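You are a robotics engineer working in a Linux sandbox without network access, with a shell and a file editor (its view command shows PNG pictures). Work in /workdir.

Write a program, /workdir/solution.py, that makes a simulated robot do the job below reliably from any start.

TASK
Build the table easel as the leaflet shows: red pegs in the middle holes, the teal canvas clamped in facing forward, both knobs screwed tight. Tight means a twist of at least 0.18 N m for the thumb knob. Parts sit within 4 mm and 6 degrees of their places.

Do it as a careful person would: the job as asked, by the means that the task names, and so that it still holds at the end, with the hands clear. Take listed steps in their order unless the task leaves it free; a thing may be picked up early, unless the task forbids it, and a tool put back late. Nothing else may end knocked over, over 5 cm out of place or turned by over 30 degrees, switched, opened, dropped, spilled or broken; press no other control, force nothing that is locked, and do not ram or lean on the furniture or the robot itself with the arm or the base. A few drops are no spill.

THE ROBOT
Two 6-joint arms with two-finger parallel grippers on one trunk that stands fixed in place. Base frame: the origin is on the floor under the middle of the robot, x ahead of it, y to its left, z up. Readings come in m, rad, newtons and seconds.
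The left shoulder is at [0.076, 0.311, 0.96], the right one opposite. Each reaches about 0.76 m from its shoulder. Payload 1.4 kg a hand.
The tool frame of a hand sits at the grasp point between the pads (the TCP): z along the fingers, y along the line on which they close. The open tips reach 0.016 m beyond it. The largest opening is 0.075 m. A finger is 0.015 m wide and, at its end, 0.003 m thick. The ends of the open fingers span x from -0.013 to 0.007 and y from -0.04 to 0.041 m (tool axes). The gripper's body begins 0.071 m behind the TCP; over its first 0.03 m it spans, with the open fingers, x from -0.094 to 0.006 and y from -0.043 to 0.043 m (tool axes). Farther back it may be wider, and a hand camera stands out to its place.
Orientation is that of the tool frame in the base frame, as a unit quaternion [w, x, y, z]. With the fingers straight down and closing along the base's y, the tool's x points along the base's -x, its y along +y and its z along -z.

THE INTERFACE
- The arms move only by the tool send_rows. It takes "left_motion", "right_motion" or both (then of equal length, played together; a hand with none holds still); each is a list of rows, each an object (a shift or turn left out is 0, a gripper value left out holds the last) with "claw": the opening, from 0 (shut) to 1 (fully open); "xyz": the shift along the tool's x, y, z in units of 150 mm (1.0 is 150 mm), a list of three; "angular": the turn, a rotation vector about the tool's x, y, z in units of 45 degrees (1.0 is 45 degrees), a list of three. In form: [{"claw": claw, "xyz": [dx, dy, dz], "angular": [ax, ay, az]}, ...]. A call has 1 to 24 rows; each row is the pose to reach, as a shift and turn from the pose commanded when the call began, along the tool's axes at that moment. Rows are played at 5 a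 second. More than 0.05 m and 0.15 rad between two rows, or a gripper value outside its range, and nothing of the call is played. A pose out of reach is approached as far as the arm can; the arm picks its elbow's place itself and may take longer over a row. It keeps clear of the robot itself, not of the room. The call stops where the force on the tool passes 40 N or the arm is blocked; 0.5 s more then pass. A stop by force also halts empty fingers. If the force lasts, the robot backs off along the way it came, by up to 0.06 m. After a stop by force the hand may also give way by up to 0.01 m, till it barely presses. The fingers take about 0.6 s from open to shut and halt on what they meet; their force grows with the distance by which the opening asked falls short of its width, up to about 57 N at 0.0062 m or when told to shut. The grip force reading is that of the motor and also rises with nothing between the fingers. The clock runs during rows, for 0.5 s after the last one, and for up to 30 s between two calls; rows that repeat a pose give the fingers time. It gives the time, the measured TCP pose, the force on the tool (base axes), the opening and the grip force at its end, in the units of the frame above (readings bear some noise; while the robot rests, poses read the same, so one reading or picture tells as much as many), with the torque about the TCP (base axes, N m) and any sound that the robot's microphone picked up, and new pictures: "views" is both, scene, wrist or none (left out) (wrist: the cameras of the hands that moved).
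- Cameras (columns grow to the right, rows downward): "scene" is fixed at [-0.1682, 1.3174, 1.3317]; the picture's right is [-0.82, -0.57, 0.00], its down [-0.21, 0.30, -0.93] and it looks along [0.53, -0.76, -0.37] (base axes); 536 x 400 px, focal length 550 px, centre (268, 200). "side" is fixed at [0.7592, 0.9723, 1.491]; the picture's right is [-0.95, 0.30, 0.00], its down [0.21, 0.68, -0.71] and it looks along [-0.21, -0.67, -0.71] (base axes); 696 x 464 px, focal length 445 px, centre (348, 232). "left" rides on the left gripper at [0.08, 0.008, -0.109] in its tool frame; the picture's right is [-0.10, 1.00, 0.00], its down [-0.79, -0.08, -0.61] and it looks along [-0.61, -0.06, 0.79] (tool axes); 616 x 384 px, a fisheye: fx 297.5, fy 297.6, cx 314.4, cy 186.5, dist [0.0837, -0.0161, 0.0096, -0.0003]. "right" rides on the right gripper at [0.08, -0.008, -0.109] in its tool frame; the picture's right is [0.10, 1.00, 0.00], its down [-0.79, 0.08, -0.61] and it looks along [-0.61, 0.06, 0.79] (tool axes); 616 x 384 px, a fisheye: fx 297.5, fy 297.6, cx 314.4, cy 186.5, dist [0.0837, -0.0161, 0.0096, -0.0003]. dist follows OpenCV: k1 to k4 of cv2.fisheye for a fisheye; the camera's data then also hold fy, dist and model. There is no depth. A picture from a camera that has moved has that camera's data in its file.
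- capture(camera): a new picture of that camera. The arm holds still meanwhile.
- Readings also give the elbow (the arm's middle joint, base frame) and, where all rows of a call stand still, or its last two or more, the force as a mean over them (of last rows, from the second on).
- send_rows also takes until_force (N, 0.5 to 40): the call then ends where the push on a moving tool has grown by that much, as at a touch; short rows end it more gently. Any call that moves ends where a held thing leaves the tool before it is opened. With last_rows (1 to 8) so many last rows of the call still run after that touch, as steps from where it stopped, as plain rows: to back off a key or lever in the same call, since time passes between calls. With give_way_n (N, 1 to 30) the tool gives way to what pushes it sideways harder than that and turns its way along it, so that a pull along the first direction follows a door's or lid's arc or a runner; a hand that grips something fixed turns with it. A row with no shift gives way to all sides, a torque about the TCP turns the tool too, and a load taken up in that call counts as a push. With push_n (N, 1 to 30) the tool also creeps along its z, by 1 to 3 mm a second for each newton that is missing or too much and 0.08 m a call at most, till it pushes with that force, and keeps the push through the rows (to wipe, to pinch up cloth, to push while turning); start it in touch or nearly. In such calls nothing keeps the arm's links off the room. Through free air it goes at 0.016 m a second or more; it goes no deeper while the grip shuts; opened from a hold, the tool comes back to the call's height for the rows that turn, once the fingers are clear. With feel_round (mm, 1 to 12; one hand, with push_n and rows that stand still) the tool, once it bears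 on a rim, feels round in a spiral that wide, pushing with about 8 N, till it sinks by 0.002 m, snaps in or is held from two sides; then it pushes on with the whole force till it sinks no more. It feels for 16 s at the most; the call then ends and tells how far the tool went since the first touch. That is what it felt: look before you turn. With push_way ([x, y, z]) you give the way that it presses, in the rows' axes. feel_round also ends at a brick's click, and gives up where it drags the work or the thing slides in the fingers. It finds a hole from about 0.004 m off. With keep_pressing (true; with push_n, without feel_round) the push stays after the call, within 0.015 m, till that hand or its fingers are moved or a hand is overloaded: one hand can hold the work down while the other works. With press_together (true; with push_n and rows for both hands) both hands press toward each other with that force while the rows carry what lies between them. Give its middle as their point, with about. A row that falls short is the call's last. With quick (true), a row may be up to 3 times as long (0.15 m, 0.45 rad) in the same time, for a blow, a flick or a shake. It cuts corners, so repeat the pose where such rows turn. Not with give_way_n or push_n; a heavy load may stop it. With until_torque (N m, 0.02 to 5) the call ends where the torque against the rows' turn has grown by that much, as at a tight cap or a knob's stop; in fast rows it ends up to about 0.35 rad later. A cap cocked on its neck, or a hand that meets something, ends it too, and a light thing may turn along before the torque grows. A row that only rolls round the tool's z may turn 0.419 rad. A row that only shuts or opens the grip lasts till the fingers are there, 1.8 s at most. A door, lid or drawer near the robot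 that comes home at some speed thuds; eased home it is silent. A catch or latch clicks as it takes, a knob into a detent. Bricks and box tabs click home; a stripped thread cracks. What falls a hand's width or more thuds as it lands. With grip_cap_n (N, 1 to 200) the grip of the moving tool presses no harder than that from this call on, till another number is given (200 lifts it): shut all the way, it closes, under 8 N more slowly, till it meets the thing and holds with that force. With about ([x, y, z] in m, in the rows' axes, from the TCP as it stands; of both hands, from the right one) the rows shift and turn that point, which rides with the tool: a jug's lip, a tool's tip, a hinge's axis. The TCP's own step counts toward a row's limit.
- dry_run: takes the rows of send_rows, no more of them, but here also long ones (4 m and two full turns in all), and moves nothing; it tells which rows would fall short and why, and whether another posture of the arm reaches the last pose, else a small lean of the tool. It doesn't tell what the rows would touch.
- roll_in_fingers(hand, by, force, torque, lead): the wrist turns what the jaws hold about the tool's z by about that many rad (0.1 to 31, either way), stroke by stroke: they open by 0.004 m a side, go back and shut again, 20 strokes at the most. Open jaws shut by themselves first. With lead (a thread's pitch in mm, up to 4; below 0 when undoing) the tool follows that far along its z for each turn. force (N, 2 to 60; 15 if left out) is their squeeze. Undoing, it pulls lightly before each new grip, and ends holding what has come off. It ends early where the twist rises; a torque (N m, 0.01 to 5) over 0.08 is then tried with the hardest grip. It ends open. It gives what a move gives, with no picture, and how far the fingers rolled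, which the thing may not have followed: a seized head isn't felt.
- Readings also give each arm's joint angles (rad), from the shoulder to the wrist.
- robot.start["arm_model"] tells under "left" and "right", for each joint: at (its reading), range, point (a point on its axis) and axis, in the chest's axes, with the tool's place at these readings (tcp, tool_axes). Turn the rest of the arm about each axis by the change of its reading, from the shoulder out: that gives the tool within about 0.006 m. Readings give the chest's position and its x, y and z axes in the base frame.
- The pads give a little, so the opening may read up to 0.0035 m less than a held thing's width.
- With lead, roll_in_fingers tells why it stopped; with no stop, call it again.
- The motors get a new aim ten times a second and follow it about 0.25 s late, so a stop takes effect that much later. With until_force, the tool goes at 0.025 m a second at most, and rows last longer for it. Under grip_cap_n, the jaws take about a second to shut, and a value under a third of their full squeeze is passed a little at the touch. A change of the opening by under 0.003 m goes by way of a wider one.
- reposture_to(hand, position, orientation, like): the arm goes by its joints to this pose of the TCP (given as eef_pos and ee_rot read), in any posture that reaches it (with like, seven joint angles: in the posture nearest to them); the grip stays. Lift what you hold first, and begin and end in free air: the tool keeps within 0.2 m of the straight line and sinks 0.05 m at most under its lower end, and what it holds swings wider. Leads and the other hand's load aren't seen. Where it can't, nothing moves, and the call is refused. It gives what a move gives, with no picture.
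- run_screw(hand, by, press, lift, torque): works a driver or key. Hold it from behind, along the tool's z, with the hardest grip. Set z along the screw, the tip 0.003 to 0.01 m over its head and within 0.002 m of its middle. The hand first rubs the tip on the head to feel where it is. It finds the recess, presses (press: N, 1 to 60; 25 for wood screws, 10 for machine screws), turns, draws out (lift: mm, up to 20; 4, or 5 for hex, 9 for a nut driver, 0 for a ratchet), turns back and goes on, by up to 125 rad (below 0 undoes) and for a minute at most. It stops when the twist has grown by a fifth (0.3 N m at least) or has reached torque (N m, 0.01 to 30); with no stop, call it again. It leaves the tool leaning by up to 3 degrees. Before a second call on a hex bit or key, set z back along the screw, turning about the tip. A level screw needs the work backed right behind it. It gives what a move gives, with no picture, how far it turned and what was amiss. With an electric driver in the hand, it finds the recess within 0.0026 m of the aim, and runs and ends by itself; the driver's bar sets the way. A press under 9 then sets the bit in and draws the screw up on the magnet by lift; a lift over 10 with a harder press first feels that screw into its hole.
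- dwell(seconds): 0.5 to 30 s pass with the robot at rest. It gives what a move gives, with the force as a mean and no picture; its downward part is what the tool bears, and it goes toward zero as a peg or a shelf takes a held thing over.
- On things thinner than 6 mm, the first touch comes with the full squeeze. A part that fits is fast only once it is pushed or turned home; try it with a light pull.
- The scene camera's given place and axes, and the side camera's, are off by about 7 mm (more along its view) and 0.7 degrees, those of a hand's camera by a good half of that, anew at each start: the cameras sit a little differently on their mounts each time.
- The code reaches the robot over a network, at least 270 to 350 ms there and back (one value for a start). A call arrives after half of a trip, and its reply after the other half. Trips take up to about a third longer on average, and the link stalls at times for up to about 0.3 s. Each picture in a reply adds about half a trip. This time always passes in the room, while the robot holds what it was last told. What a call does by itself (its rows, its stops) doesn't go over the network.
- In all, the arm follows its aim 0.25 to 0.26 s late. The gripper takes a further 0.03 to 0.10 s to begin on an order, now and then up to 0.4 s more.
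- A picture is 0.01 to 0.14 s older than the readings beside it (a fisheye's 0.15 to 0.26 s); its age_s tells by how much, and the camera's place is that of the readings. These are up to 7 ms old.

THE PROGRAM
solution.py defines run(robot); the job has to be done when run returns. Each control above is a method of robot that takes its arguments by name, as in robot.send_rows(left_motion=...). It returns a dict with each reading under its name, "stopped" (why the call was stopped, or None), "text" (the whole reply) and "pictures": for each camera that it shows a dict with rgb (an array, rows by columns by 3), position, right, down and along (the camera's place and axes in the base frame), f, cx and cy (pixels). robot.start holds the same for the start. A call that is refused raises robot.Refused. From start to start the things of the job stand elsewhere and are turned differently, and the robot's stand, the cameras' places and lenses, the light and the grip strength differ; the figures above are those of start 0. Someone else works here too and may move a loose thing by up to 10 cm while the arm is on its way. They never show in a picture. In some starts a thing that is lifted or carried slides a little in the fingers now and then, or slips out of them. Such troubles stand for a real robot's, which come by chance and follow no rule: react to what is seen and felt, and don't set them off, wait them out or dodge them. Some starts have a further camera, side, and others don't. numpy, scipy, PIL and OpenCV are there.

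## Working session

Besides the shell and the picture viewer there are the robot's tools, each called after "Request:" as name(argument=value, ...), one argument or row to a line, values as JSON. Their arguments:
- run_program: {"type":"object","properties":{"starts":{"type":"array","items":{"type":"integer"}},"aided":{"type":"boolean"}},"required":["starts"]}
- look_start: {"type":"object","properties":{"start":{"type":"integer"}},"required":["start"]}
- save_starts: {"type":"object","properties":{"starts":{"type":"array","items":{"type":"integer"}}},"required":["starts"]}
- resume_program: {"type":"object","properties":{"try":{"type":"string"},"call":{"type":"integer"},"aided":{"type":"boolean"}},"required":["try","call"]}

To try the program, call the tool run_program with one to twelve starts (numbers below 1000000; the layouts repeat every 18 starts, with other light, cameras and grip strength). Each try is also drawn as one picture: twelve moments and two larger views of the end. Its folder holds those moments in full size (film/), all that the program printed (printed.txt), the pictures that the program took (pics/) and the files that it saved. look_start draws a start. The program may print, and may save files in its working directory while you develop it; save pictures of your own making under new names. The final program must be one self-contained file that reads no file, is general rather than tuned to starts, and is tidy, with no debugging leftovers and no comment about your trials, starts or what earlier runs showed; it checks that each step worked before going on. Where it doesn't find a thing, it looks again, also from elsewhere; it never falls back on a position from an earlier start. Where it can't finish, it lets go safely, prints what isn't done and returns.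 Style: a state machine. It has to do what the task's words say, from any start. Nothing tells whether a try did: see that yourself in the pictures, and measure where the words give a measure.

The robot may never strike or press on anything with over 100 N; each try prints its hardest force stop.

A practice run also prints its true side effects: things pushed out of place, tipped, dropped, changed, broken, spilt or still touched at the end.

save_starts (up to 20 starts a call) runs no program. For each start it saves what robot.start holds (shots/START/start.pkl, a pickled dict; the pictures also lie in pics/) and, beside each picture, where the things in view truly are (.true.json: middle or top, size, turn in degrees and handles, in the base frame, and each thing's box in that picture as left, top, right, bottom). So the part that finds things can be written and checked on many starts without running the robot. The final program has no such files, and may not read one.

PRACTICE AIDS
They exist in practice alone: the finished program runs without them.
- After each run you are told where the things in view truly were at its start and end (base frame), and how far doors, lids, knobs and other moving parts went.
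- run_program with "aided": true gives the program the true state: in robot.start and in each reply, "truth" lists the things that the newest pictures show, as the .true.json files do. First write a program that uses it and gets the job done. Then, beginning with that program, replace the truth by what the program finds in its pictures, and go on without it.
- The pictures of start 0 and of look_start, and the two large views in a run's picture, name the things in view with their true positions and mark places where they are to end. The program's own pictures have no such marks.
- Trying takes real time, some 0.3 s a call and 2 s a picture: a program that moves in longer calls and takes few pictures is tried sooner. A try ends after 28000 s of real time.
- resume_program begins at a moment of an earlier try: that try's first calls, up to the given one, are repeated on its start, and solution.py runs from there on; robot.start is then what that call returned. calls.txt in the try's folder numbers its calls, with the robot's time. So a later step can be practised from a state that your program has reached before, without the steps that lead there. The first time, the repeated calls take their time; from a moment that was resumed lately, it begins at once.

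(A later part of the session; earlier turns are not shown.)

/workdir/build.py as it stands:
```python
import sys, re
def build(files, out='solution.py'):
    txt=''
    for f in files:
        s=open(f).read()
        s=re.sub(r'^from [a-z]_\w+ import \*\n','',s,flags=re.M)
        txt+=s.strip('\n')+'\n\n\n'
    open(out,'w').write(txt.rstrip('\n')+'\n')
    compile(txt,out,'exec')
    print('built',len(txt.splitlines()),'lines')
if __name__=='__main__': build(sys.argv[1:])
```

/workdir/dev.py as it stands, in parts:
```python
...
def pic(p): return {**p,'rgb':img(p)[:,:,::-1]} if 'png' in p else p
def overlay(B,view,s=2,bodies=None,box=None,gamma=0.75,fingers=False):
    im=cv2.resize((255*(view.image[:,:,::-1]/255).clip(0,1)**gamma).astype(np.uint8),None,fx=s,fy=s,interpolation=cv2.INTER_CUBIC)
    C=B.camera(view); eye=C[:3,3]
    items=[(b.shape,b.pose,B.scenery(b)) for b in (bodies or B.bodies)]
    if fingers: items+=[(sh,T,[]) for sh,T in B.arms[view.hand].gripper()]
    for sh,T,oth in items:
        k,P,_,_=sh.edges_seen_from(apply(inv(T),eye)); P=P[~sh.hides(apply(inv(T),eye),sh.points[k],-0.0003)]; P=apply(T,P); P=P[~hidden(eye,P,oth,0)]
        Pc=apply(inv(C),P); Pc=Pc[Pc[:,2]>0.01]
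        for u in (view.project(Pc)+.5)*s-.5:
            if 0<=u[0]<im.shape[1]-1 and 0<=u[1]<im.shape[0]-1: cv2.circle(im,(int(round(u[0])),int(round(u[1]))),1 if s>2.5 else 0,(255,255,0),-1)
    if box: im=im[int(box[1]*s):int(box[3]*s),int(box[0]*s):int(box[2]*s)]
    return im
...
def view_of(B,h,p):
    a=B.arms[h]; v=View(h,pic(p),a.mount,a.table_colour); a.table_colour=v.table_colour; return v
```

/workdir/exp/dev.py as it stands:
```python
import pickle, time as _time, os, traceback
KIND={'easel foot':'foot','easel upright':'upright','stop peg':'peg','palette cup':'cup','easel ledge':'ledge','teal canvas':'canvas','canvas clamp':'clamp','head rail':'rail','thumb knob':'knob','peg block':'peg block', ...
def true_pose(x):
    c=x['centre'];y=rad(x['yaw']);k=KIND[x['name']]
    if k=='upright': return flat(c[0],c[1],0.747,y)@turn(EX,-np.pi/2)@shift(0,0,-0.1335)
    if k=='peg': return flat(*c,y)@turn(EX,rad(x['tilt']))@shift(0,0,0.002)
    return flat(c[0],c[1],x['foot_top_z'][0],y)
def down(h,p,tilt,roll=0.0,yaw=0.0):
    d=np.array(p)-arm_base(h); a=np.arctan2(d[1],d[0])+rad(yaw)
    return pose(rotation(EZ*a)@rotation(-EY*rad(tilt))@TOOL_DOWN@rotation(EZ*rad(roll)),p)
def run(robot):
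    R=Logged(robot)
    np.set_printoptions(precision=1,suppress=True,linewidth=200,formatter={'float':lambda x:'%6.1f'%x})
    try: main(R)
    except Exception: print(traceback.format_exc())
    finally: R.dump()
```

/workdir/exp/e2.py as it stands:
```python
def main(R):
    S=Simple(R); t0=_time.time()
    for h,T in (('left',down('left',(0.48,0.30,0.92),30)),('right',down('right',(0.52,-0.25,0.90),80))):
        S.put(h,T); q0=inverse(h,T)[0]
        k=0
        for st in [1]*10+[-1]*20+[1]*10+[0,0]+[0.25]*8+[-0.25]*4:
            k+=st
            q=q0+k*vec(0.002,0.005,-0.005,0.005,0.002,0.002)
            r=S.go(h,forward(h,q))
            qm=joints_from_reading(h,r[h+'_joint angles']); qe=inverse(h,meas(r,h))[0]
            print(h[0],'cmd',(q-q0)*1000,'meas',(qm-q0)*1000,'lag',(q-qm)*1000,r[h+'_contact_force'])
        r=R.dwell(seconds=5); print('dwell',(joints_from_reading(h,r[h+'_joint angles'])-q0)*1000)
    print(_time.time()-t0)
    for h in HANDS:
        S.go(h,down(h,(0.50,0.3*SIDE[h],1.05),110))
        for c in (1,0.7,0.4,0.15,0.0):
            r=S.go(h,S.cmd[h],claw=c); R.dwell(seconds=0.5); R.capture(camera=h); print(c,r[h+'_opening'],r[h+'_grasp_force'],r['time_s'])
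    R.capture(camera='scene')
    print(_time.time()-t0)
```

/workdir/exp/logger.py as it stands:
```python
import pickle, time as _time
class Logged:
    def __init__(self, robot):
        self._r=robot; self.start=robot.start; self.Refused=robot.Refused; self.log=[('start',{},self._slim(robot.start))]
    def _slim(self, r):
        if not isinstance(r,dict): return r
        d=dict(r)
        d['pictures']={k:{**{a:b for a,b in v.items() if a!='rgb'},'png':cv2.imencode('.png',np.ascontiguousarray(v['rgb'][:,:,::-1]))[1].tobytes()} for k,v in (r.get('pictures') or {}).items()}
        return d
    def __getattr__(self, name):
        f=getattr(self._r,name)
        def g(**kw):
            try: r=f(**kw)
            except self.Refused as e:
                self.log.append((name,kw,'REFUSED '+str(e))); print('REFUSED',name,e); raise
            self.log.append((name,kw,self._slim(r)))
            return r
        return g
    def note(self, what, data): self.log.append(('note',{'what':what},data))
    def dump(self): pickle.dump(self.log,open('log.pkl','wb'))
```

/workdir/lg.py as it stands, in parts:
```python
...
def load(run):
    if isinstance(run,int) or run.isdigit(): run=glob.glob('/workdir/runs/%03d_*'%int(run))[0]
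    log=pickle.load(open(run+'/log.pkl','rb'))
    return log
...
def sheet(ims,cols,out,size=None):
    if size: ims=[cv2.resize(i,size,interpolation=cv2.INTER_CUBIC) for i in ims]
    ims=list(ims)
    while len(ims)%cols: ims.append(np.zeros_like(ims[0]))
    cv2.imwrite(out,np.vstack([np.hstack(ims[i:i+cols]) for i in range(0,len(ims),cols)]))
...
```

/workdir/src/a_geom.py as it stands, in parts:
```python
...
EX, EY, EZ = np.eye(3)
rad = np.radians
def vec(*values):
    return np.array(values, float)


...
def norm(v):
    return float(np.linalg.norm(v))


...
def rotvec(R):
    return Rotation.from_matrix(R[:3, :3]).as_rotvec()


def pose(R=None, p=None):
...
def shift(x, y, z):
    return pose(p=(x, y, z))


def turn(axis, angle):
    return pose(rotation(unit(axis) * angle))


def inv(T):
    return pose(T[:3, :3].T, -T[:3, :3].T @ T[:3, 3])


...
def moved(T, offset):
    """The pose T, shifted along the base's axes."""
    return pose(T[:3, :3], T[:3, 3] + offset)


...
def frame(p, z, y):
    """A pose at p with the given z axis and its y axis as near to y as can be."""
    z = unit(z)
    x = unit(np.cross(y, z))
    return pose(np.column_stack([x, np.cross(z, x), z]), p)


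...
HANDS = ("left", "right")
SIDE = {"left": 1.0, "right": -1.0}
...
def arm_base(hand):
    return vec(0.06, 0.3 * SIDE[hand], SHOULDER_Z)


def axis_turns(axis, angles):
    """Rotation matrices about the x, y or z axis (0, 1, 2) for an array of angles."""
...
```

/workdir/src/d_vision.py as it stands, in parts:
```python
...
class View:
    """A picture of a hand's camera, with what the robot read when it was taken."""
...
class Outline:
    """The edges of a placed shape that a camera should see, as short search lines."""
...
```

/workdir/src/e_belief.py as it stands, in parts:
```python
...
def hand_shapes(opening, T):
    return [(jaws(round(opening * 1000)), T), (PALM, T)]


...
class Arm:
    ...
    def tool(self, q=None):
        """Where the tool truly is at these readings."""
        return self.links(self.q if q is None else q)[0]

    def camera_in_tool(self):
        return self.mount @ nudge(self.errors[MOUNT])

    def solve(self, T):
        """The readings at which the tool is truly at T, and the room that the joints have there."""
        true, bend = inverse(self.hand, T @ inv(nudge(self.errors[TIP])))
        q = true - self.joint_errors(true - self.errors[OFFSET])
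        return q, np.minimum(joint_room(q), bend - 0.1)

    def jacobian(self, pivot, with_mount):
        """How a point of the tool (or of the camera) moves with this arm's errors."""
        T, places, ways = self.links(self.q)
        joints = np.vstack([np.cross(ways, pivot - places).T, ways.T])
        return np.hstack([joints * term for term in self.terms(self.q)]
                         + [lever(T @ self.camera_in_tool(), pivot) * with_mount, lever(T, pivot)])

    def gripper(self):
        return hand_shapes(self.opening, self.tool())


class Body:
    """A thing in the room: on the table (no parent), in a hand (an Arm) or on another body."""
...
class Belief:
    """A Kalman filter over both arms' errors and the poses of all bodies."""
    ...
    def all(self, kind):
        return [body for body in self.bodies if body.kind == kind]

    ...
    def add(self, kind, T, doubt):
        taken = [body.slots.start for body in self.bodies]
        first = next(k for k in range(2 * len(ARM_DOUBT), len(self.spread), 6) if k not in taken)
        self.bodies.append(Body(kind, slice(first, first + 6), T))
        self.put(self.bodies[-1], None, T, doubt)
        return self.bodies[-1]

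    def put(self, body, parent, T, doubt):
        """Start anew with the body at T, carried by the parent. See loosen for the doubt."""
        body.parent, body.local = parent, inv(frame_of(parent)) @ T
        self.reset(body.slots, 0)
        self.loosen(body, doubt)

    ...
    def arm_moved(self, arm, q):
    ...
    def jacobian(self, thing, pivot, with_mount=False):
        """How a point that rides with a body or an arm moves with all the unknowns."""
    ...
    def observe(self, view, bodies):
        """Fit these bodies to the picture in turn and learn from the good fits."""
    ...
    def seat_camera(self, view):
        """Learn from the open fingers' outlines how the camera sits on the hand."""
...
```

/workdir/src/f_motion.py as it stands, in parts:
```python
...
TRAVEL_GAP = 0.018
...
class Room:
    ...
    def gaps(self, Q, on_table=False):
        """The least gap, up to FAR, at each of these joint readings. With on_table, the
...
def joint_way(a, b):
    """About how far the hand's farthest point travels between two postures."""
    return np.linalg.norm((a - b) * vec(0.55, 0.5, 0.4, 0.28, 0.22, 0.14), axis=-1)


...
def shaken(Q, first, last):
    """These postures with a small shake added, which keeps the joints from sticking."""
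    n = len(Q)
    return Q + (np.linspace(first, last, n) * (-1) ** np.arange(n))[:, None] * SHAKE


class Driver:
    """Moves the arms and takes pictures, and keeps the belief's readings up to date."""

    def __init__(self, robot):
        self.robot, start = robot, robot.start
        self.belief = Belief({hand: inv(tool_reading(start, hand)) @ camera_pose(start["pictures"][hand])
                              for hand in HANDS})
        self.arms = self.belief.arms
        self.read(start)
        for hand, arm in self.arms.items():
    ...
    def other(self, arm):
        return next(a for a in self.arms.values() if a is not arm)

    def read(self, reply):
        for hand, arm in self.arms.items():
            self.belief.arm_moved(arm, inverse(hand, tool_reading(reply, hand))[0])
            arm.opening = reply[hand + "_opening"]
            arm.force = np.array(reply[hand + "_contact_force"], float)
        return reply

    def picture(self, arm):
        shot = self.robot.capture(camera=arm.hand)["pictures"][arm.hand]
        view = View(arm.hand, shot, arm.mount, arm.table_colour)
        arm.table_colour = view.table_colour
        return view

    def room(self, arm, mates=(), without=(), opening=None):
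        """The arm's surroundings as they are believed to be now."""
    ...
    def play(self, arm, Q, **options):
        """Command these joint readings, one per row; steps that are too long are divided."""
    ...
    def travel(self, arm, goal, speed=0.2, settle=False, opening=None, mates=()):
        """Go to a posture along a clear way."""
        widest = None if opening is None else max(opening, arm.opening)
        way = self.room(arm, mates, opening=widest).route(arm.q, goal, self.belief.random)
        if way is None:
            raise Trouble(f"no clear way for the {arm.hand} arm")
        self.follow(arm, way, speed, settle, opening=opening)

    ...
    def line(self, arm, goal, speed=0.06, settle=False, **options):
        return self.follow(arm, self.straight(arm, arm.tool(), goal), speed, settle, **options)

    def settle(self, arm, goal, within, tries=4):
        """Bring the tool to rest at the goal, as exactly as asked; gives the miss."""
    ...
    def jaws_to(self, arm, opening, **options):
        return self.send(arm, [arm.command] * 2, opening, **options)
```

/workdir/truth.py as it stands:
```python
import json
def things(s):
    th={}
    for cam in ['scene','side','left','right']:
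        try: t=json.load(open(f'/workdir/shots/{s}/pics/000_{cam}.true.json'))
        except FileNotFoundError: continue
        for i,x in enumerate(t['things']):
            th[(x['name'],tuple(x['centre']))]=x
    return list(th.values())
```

View /workdir/tmp/a.png

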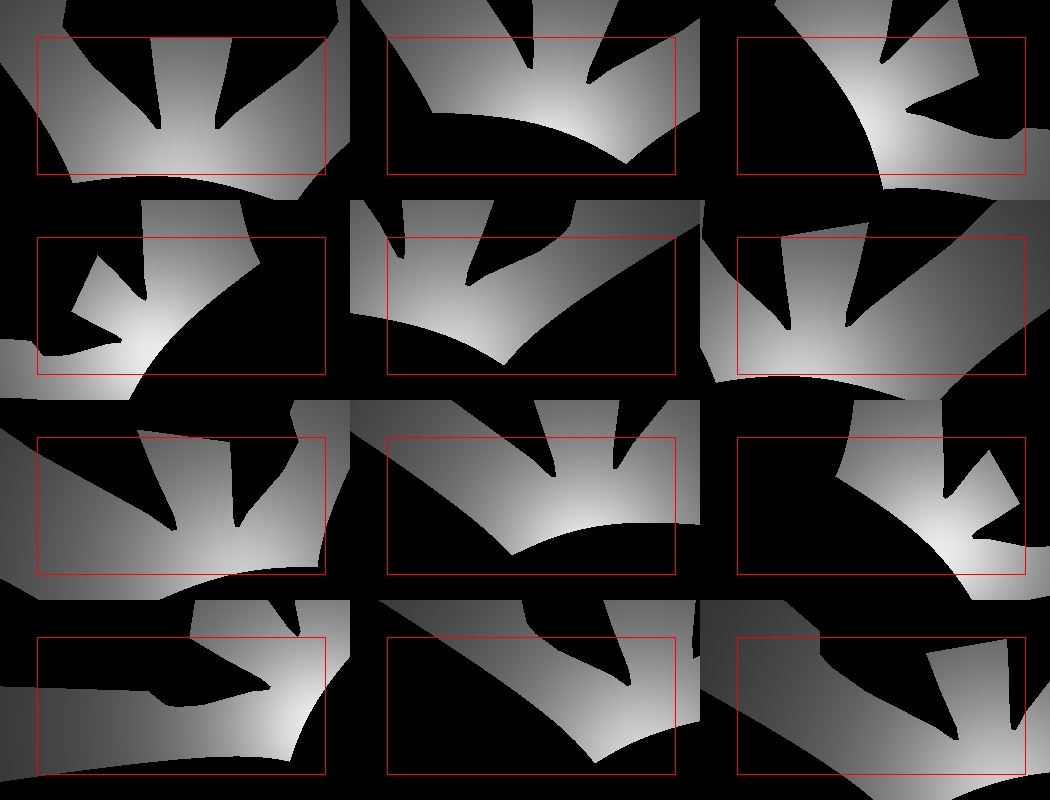

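```bash
cd /workdir && cat > src/g_survey.py <<'E'
from f_motion import *

# ---------------------------------------------------------------- looking

# Joint angles, in degrees, from which the hands' cameras see the whole table between them.
SURVEY = {
    "left": ((-26, 5, 92, 81, 1, 26), (-32, 40, 49, 80, 12, 22), (-17, 35, 61, 72, 6, -39),
             (15, 19, 91, 70, -10, 40), (22, 20, 76, 63, 11, -31), (38, 10, 88, 81, -7, -39)),
    "right": ((41, 21, 74, 78, 9, -31), (37, 42, 46, 80, -13, -32), (21, 24, 84, 66, 8, -72),
              (3, 33, 65, 62, -5, 46), (12, 19, 77, 73, -20, -2), (6, -5, 102, 81, 0, 4)),
}
PARKED = vec(1.0, -0.05, 1.45, 1.2, 0, 0)


def parked(arm):
    return PARKED * vec(SIDE[arm.hand], 1, 1, 1, 1, 1)


def vantages(driver, arm, lens, point, room, distances=(0.09, 0.26), count=4000):
    """Clear postures from which the arm's camera has a free look at the point, nearest first."""
    random = driver.belief.random
    away = random.standard_normal((count, 3))
    away[:, 2] = np.abs(away[:, 2]) - 0.3
    away /= np.linalg.norm(away, axis=1, keepdims=True)
    distance = np.sort(random.uniform(*distances, count))
    across = np.cross(away, point - arm_base(arm.hand) + EZ * 0.05)
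    across /= np.linalg.norm(across, axis=1, keepdims=True)
    cameras = np.tile(np.eye(4), (count, 1, 1))
    cameras[:, :3, :3] = (np.stack([across, np.cross(-away, across), -away], 2)
                          @ axis_turns(2, random.uniform(-np.pi, np.pi, count))
                          @ axis_turns(0, random.uniform(-0.42, -0.12, count))
                          @ axis_turns(1, random.uniform(-0.3, 0.3, count)))
    cameras[:, :3, 3] = point + away * distance[:, None]
    Q, spare = arm.solve(cameras @ inv(arm.camera_in_tool()))
    Q = Q[spare > 0.06]
    return Q[room.gaps(Q) > TRAVEL_GAP] if len(Q) else Q


def best_vantage(driver, arm, lens, point, bodies, room, tries=30):
    """The posture whose picture would tell most about how the two bodies stand to each other."""
    belief = driver.belief
    J = np.vstack([belief.jacobian(body, point) for body in bodies])
    prior = np.diag(np.tile(vec(5e-4, 5e-4, 5e-4, 4e-3, 4e-3, 4e-3) ** 2, 3))
    prior[:12, :12] += J @ belief.spread @ J.T
    prior[12:, 12:] *= 25
    between = np.hstack([np.eye(6), -np.eye(6), np.zeros((6, 6))]) * vec(1, 1, 1, 0.03, 0.03, 0.03)[:, None]
    Q = vantages(driver, arm, lens, point, room)
    scored = []
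    for q in Q[np.unique((np.linspace(0, 1, tries) ** 1.6 * (len(Q) - 1)).astype(int))] if len(Q) else ():
        T = arm.tool(q)
        precision = np.linalg.inv(prior)
        for k, body in enumerate(bodies):
            others = ([(b.shape, b.pose) for b in belief.bodies if b is not body]
                      + hand_shapes(arm.opening, T) + driver.other(arm).gripper())
            outline = Outline(lens, T @ arm.camera_in_tool(), body.shape, body.pose, point, others, [])
            A = np.zeros((len(outline.pixels), 18))
            A[:, 6 * k:6 * k + 6], A[:, 12:] = outline.jacobian, -outline.jacobian
            precision += A.T @ (A * outline.weight[:, None] * 0.3)
        scored.append((np.sqrt(np.trace(between @ np.linalg.inv(precision) @ between.T))
                       + 1e-4 * joint_way(q, arm.q), q))
    return [q for _, q in sorted(scored, key=lambda pair: pair[0])]
E
cat >> exp/dev.py <<'E'
def save_state(R,D,name,extra=None):
    B=D.belief
    st=dict(spread=B.spread,arms={h:{k:v for k,v in a.__dict__.items()} for h,a in B.arms.items()},
        bodies=[{**{k:v for k,v in b.__dict__.items() if k not in('shape','parent')},'parent':(None if b.parent is None else b.parent.hand if isinstance(b.parent,Arm) else B.bodies.index(b.parent))} for b in B.bodies],extra=extra,calls=R.calls)
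    pickle.dump(st,open('ck_%s.pkl'%name,'wb')); R.note('state',pickle.dumps(st)); print('CK',name,'call',R.calls)
def load_state(R,path):
    st=pickle.load(open(path,'rb')); D=Driver.__new__(Driver); D.robot=R; R.calls=st['calls']
    D.belief=B=belief_from(st); D.arms=B.arms; D.extra=st['extra']
    return D
def belief_from(st):
    B=Belief({h:st['arms'][h]['mount'] for h in HANDS}); B.spread=st['spread'].copy()
    for h in HANDS: B.arms[h].__dict__.update(st['arms'][h])
    for d in st['bodies']:
        b=Body(d['kind'],d['slots'],d['local']); b.__dict__.update(d); B.bodies.append(b)
    for b in B.bodies: b.parent=None if b.parent is None else B.arms[b.parent] if isinstance(b.parent,str) else B.bodies[b.parent]
    return B
def snap(R,D):
    B=D.belief
    R.note('state',pickle.dumps(dict(spread=B.spread.astype(np.float32) if 0 else B.spread,arms={h:dict(a.__dict__) for h,a in B.arms.items()},
        bodies=[{**{k:v for k,v in b.__dict__.items() if k not in('shape','parent')},'parent':(None if b.parent is None else b.parent.hand if isinstance(b.parent,Arm) else B.bodies.index(b.parent))} for b in B.bodies])))
def show(F): return ' '.join('%s %.2f/%d'%(b.kind[:5],f.quality,f.lines) for b,f in F.items() if f.lines>0)
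def delta(A,B_):
    E=inv(A)@B_; return np.r_[E[:3,3]*1e3,np.degrees(rotvec(E))]
def tr(r,name): return [(x['centre'],x['yaw'],x['tilt']) for x in r.get('truth',[]) if KIND[x['name']]==name]
E
python3 - <<'E'
s=open('/workdir/exp/logger.py').read()
s=s.replace("self._r=robot;","self._r=robot; self.calls=0;").replace("            try: r=f(**kw)\n","            self.calls+=1\n            try: r=f(**kw)\n")
s=s.replace("self.log.append((name,kw,self._slim(r)))","self.log.append((name,kw,self._slim(r))); self.last=r")
open('/workdir/exp/logger.py','w').write(s)
E
cat > exp/e6.py <<'E'
def look(R,D,arm,bodies=None):
    v=D.picture(arm); B=D.belief
    F=B.observe(v,bodies or sorted(B.bodies,key=lambda b:-b.shape.radius if b.kind!='foot' else -1)); print('  look',arm.hand,R.calls,show(F)); snap(R,D); return v
def calibrate(R):
    D=Driver(R); B=D.belief; L,Rr=D.arms['left'],D.arms['right']
    for x in R.start['truth']:
        if KIND[x['name']] in SHAPES: B.add(KIND[x['name']],true_pose(x),[0.003,0.003,2e-4,1e-3,1e-3,0.02])
    V=[View(h,R.start['pictures'][h],a.mount,a.table_colour) for h,a in D.arms.items()]
    for v in V: B.seat_camera(v)
    for a in (L,Rr):
        D.travel(D.other(a),parked(D.other(a)))
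        for q in SURVEY[a.hand]:
            D.travel(a,rad(q)); V.append(D.picture(a))
    qs={h:a.q for h,a in D.arms.items()}
    order=sorted(B.bodies,key=lambda b:-b.shape.radius if b.kind!='foot' else -1)
    for v in V:
        o=D.other(D.arms[v.hand]); o.q=parked(o); print(show(B.observe(v,order)))
    for h,a in D.arms.items(): B.arm_moved(a,qs[h]); print(a.errors.reshape(6,6)*1e3)
    D.lens={v.hand:v for v in V}
    return D
def pick(R,D,arm,b,G,opening):
    B=D.belief
    D.travel(arm,arm.solve(moved(b.pose@G,0.05*EZ))[0],opening=opening); look(R,D,arm)
    D.line(arm,moved(b.pose@G,0.018*EZ),settle=True); look(R,D,arm,[b])
    D.line(arm,b.pose@G,settle=True); print('grasp miss',delta(b.pose@G,arm.tool()))
    r=D.jaws_to(arm,0.0); print('grip',arm.opening,r[arm.hand+'_grasp_force'],'moved',delta(b.pose@G,arm.tool()))
    B.put(b,arm,b.pose,[0.002,0.002,0.001,0.02,0.02,0.03]); G0=b.local.copy()
    D.line(arm,moved(arm.tool(),0.05*EZ)); look(R,D,arm,[b]); print('in hand change',delta(G0,b.local),arm.opening)
def main(R):
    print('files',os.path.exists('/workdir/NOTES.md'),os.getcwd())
    D=calibrate(R); B=D.belief; L,Rr=D.arms['left'],D.arms['right']; save_state(R,D,'cal')
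    D.travel(Rr,parked(Rr))
    u=B.all('upright')[0]; foot=B.all('foot')[0]
    G=frame(vec(0,-0.0105,0.085),EY,EX); G=G if G[2,0]<0 else G@turn(EZ,np.pi)
    print(L.solve(u.pose@G))
    pick(R,D,L,u,G,0.045); save_state(R,D,'held')
    seat=foot.pose@BAR@shift(-POST_X,0,0)
    T=moved(seat,vec(0,0,0.10))@inv(u.local); print(L.solve(T))
    D.travel(L,L.solve(T)[0],speed=0.12); look(R,D,L,[u]); print(tr(R.last,'upright'),u.middle*1e3)
    p=u.pose[:3,3]; Q=vantages(D,Rr,D.lens['right'],p,D.room(Rr),(0.07,0.16),20000); print(len(Q))
    C=Rr.tool(Q)@Rr.camera_in_tool()
    for k in (0,np.argmin(C[:60,2,3])):
        D.travel(Rr,Q[k]); look(R,D,Rr,[foot,u])
    D.line(L,foot.pose@BAR@shift(-POST_X,0,0.02)@inv(u.local),settle=True); look(R,D,L,[foot,u])
    t=_time.process_time(); Q=best_vantage(D,Rr,D.lens['right'],seat[:3,3],[u,foot],D.room(Rr)); print(len(Q),_time.process_time()-t)
    D.travel(Rr,Q[0]); look(R,D,Rr,[foot,u])
    S=lambda z:foot.pose@BAR@shift(-POST_X,0,z)
    for k in range(2):
        print('miss',D.settle(L,S(0.004)@inv(u.local),0.0005)); print('pred',delta(S(0),u.pose)); look(R,D,Rr,[foot,u]); print('seen',delta(S(0),u.pose))
    save_state(R,D,'above')
    for z0,z1 in ((0.004,-0.006),(-0.006,-0.016),(-0.016,-0.03),(-0.03,-0.042)):
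        Q=L.solve(np.array([S(z)@inv(u.local) for z in np.linspace(z0,z1,12)]))[0]
        r=D.play(L,np.vstack([shaken(Q,1.2,1.2),Q[-1]])); print('pushed',z1,delta(S(0),u.pose),L.force,r['text'].count('sound'))
        look(R,D,Rr,[foot,u]); print('seen',delta(S(0),u.pose),tr(R.last,'upright'),tr(R.last,'foot'))
    save_state(R,D,'pushed')
E
python3 build.py src/*.py exp/logger.py exp/dev.py exp/e6.py
```

```text
built 1269 lines
```

Request:
run_program(
  starts=[0],
  aided=true,
)

```text
start 0: the program ran to its end; ended at 164 s after 65 calls; force stops 0; side effects: easel upright0 is still touched; picture: runs/008_start0/film.png
truly, at the start (base frame, m): easel foot middle [0.528, 0.221, 0.769], turned -94.0 degrees; easel upright middle [0.54, 0.376, 0.747], turned -94.0 degrees; stop peg middle [0.74, 0.046, 0.747], turned 112.0 degrees; palette cup middle [0.427, -0.079, 0.754], turned -113.0 degrees; easel upright middle [0.528, 0.442, 0.747], turned -86.0 degrees; stop peg middle [0.578, -0.293, 0.747], turned -1.0 degrees; palette cup middle [0.568, 0.0, 0.754], turned 176.0 degrees; easel ledge middle [0.55, 0.585, 0.75], turned 143.0 degrees; teal canvas middle [0.665, -0.018, 0.797], turned -90.0 degrees; canvas clamp middle [0.452, 0.021, 0.748], turned 167.0 degrees; head rail middle [0.47, -0.166, 0.746], turned 153.0 degrees; thumb knob middle [0.742, -0.078, 0.75], turned 180.0 degrees; thumb knob middle [0.509, -0.267, 0.75], turned -110.0 degrees; peg block middle [0.612, -0.175, 0.753], turned -90.0 degrees; canvas block middle [0.665, -0.018, 0.753], turned -90.0 degrees
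truly, at the end (base frame, m): easel foot middle [0.526, 0.22, 0.769], turned -93.0 degrees; easel upright middle [0.536, 0.269, 0.893], turned -94.0 degrees; stop peg middle [0.74, 0.046, 0.747], turned 112.0 degrees; palette cup middle [0.427, -0.079, 0.754], turned -113.0 degrees; easel upright middle [0.528, 0.442, 0.747], turned -86.0 degrees; palette cup middle [0.568, 0.0, 0.754], turned 176.0 degrees; easel ledge middle [0.55, 0.585, 0.75], turned 143.0 degrees; teal canvas middle [0.665, -0.018, 0.797], turned -90.0 degrees; canvas clamp middle [0.452, 0.021, 0.748], turned 167.0 degrees; head rail middle [0.47, -0.166, 0.746], turned 153.0 degrees; thumb knob middle [0.742, -0.078, 0.75], turned 180.0 degrees; thumb knob middle [0.509, -0.267, 0.75], turned -110.0 degrees; canvas block middle [0.665, -0.018, 0.753], turned -90.0 degrees; easel leaflet middle [0.8, 0.492, 0.873], turned -88.0 degrees; peg block middle [0.612, -0.175, 0.753], turned -90.0 degrees
  -3.3    4.5   19.2   -6.8]
 [  -1.7    0.3   -0.7    7.2   -4.0   -1.0]]
CK cal call 26
(array([   0.2,    1.0,    1.2,    0.9,    0.0,   -0.2]), np.float64(0.631410418052165))
  look left 29 foot 0.91/177 ledge 0.95/110 uprig 0.97/170 uprig 1.00/119 canva 0.90/37 canva 0.89/45 clamp 0.39/5 cup 0.48/26 peg 0.96/16
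  look left 31 uprig 1.00/155
grasp miss [   0.4   -0.4   -0.8    0.0   -0.1   -0.3]
grip 0.0192 57.2 moved [   0.6   -0.8   -0.4   -0.0   -0.2   -0.2]
  look left 35 uprig 1.00/104
in hand change [   1.1    0.2   -0.4    0.0   -0.3   -0.4] 0.0192
CK held call 35
(array([  -0.1,    0.0,    2.4,   -0.7,    0.0,    0.0]), np.float64(0.6391156926417985))
  look left 37 uprig 0.82/104
[([0.543, 0.268, 1.021], -94.0, 12), ([0.528, 0.442, 0.747], -86.0, 90)] [ 542.8  266.8 1018.2]
3
  look right 40 foot 0.70/141 uprig 0.93/57
  look right 42 foot 0.84/160 uprig 0.96/112
  look left 44 uprig 0.91/103
3 0.5873568770000013
  look right 47 foot 0.86/146 uprig 0.65/135
miss 0.0034519527738484036
pred [   0.4   -1.0    0.4   -0.9    0.1   -0.0]
  look right 52 foot 0.88/129 uprig 0.73/143
seen [  -1.1   -1.3    0.9   -0.8    0.4    0.1]
miss 0.0015292894365715487
pred [   0.9   -0.1    5.3    0.0   -0.0   -0.1]
  look right 57 foot 0.87/135 uprig 0.69/142
seen [  -0.2    0.5    6.2    0.1    0.2   -0.0]
CK above call 57
pushed -0.006 [  -1.3    1.6   -2.7    0.5    0.2    0.4] [   0.8    1.2    0.3] 0
  look right 59 foot 0.88/133 uprig 0.70/143
seen [  -1.6    1.8   -2.1    0.6    0.3    0.3] [([0.543, 0.269, 0.923], -94.0, 12), ([0.528, 0.442, 0.747], -86.0, 90)] [([0.528, 0.221, 0.769], -94.0, 0)]
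pushed -0.016 [  -0.5    1.4  -11.4    0.5    0.2    0.2] [   0.0    1.2   -0.2] 0
  look right 61 foot 0.89/131 uprig 0.67/139
seen [  -1.1    1.3  -11.4    0.5    0.2    0.3] [([0.541, 0.269, 0.914], -94.0, 12), ([0.528, 0.442, 0.747], -86.0, 90)] [([0.527, 0.22, 0.769], -94.0, 0)]
pushed -0.03 [  -1.6    1.5  -28.9    0.2    0.1    0.1] [  -0.2    0.9   -0.8] 0
  look right 63 foot 0.89/131 uprig 0.68/130
seen [  -1.6    1.6  -28.7    0.2    0.3    0.1] [([0.538, 0.269, 0.897], -94.0, 12), ([0.528, 0.442, 0.747], -86.0, 90)] [([0.527, 0.22, 0.769], -94.0, 0)]
pushed -0.042 [  -2.1    1.9  -34.6    1.2    0.1    0.3] [  -3.2    0.1    4.7] 0
  look right 65 foot 0.88/128 uprig 0.69/129
seen [  -2.1    2.5  -33.7    1.2    0.4    0.3] [([0.536, 0.269, 0.893], -94.0, 11), ([0.528, 0.442, 0.747], -86.0, 90)] [([0.526, 0.22, 0.769], -93.0, 0)]
CK pushed call 65
```

```bash
cd /workdir && head -c 1500 runs/008_start0/printed.txt | head -3; cat >> dev.py <<'E'
exec(open('/workdir/exp/dev.py').read().split('def save_state')[1].join(['def save_state','']))
def looks(run):
    """(call index, hand, belief after the look, view)"""
    log=load(run); out=[]; n=0; last=None
    for name,kw,r in log:
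        if name not in('note','start'): n+=1
        if name=='capture': last=(n,kw['camera'],r['pictures'][kw['camera']])
        if name=='note' and kw['what']=='state' and last:
            out.append((*last,r)); last=None
    return out
def scene_at(item):
    n,h,p,st=item; B=belief_from(pickle.loads(st)); return B,view_of(B,h,p)
def film(run,calls,s=1.5,cols=2,out='tmp/a.png',box=None,raw=False,offset=0):
    ims=[]
    for it in looks(run):
        if it[0]+offset in calls:
            B,v=scene_at(it); im=overlay(B,v,s,bodies=[None] if 0 else None,box=box) if not raw else overlay(B,v,s,box=box,none=True)
            cv2.putText(im,'%d %s'%(it[0]+offset,it[1]),(5,20),0,0.6,(0,255,255),2); ims.append(im)
    sheet(ims,cols,out)
E
sed -i 's/gamma=0.75,fingers=False):/gamma=0.75,fingers=False,none=False):/; s/    if fingers: items+=/    if none: items=[]\n    if fingers: items+=/' dev.py
export OMP_NUM_THREADS=1 OPENBLAS_NUM_THREADS=1; python3 -c "
from dev import *
film(8,(31,35,40,42,57,65))"
```

```text
files True /workdir/runs/008_start0
foot 0.93/63 ledge 0.97/88 uprig 0.92/73 uprig 0.93/77 canva 0.84/14 canva 0.88/20 clamp 0.73/60 rail 0.88/32 peg b 0.91/23 cup 0.60/19 cup 0.64/16 peg 0.63/8 knob 0.64/11
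foot 0.81/92 ledge 0.96/55 uprig 0.90/47 uprig 0.78/72 canva 0.92/28 clamp 0.94/56 rail 0.92/64 peg b 0.86/40 cup 0.43/32 cup 0.22/15
```

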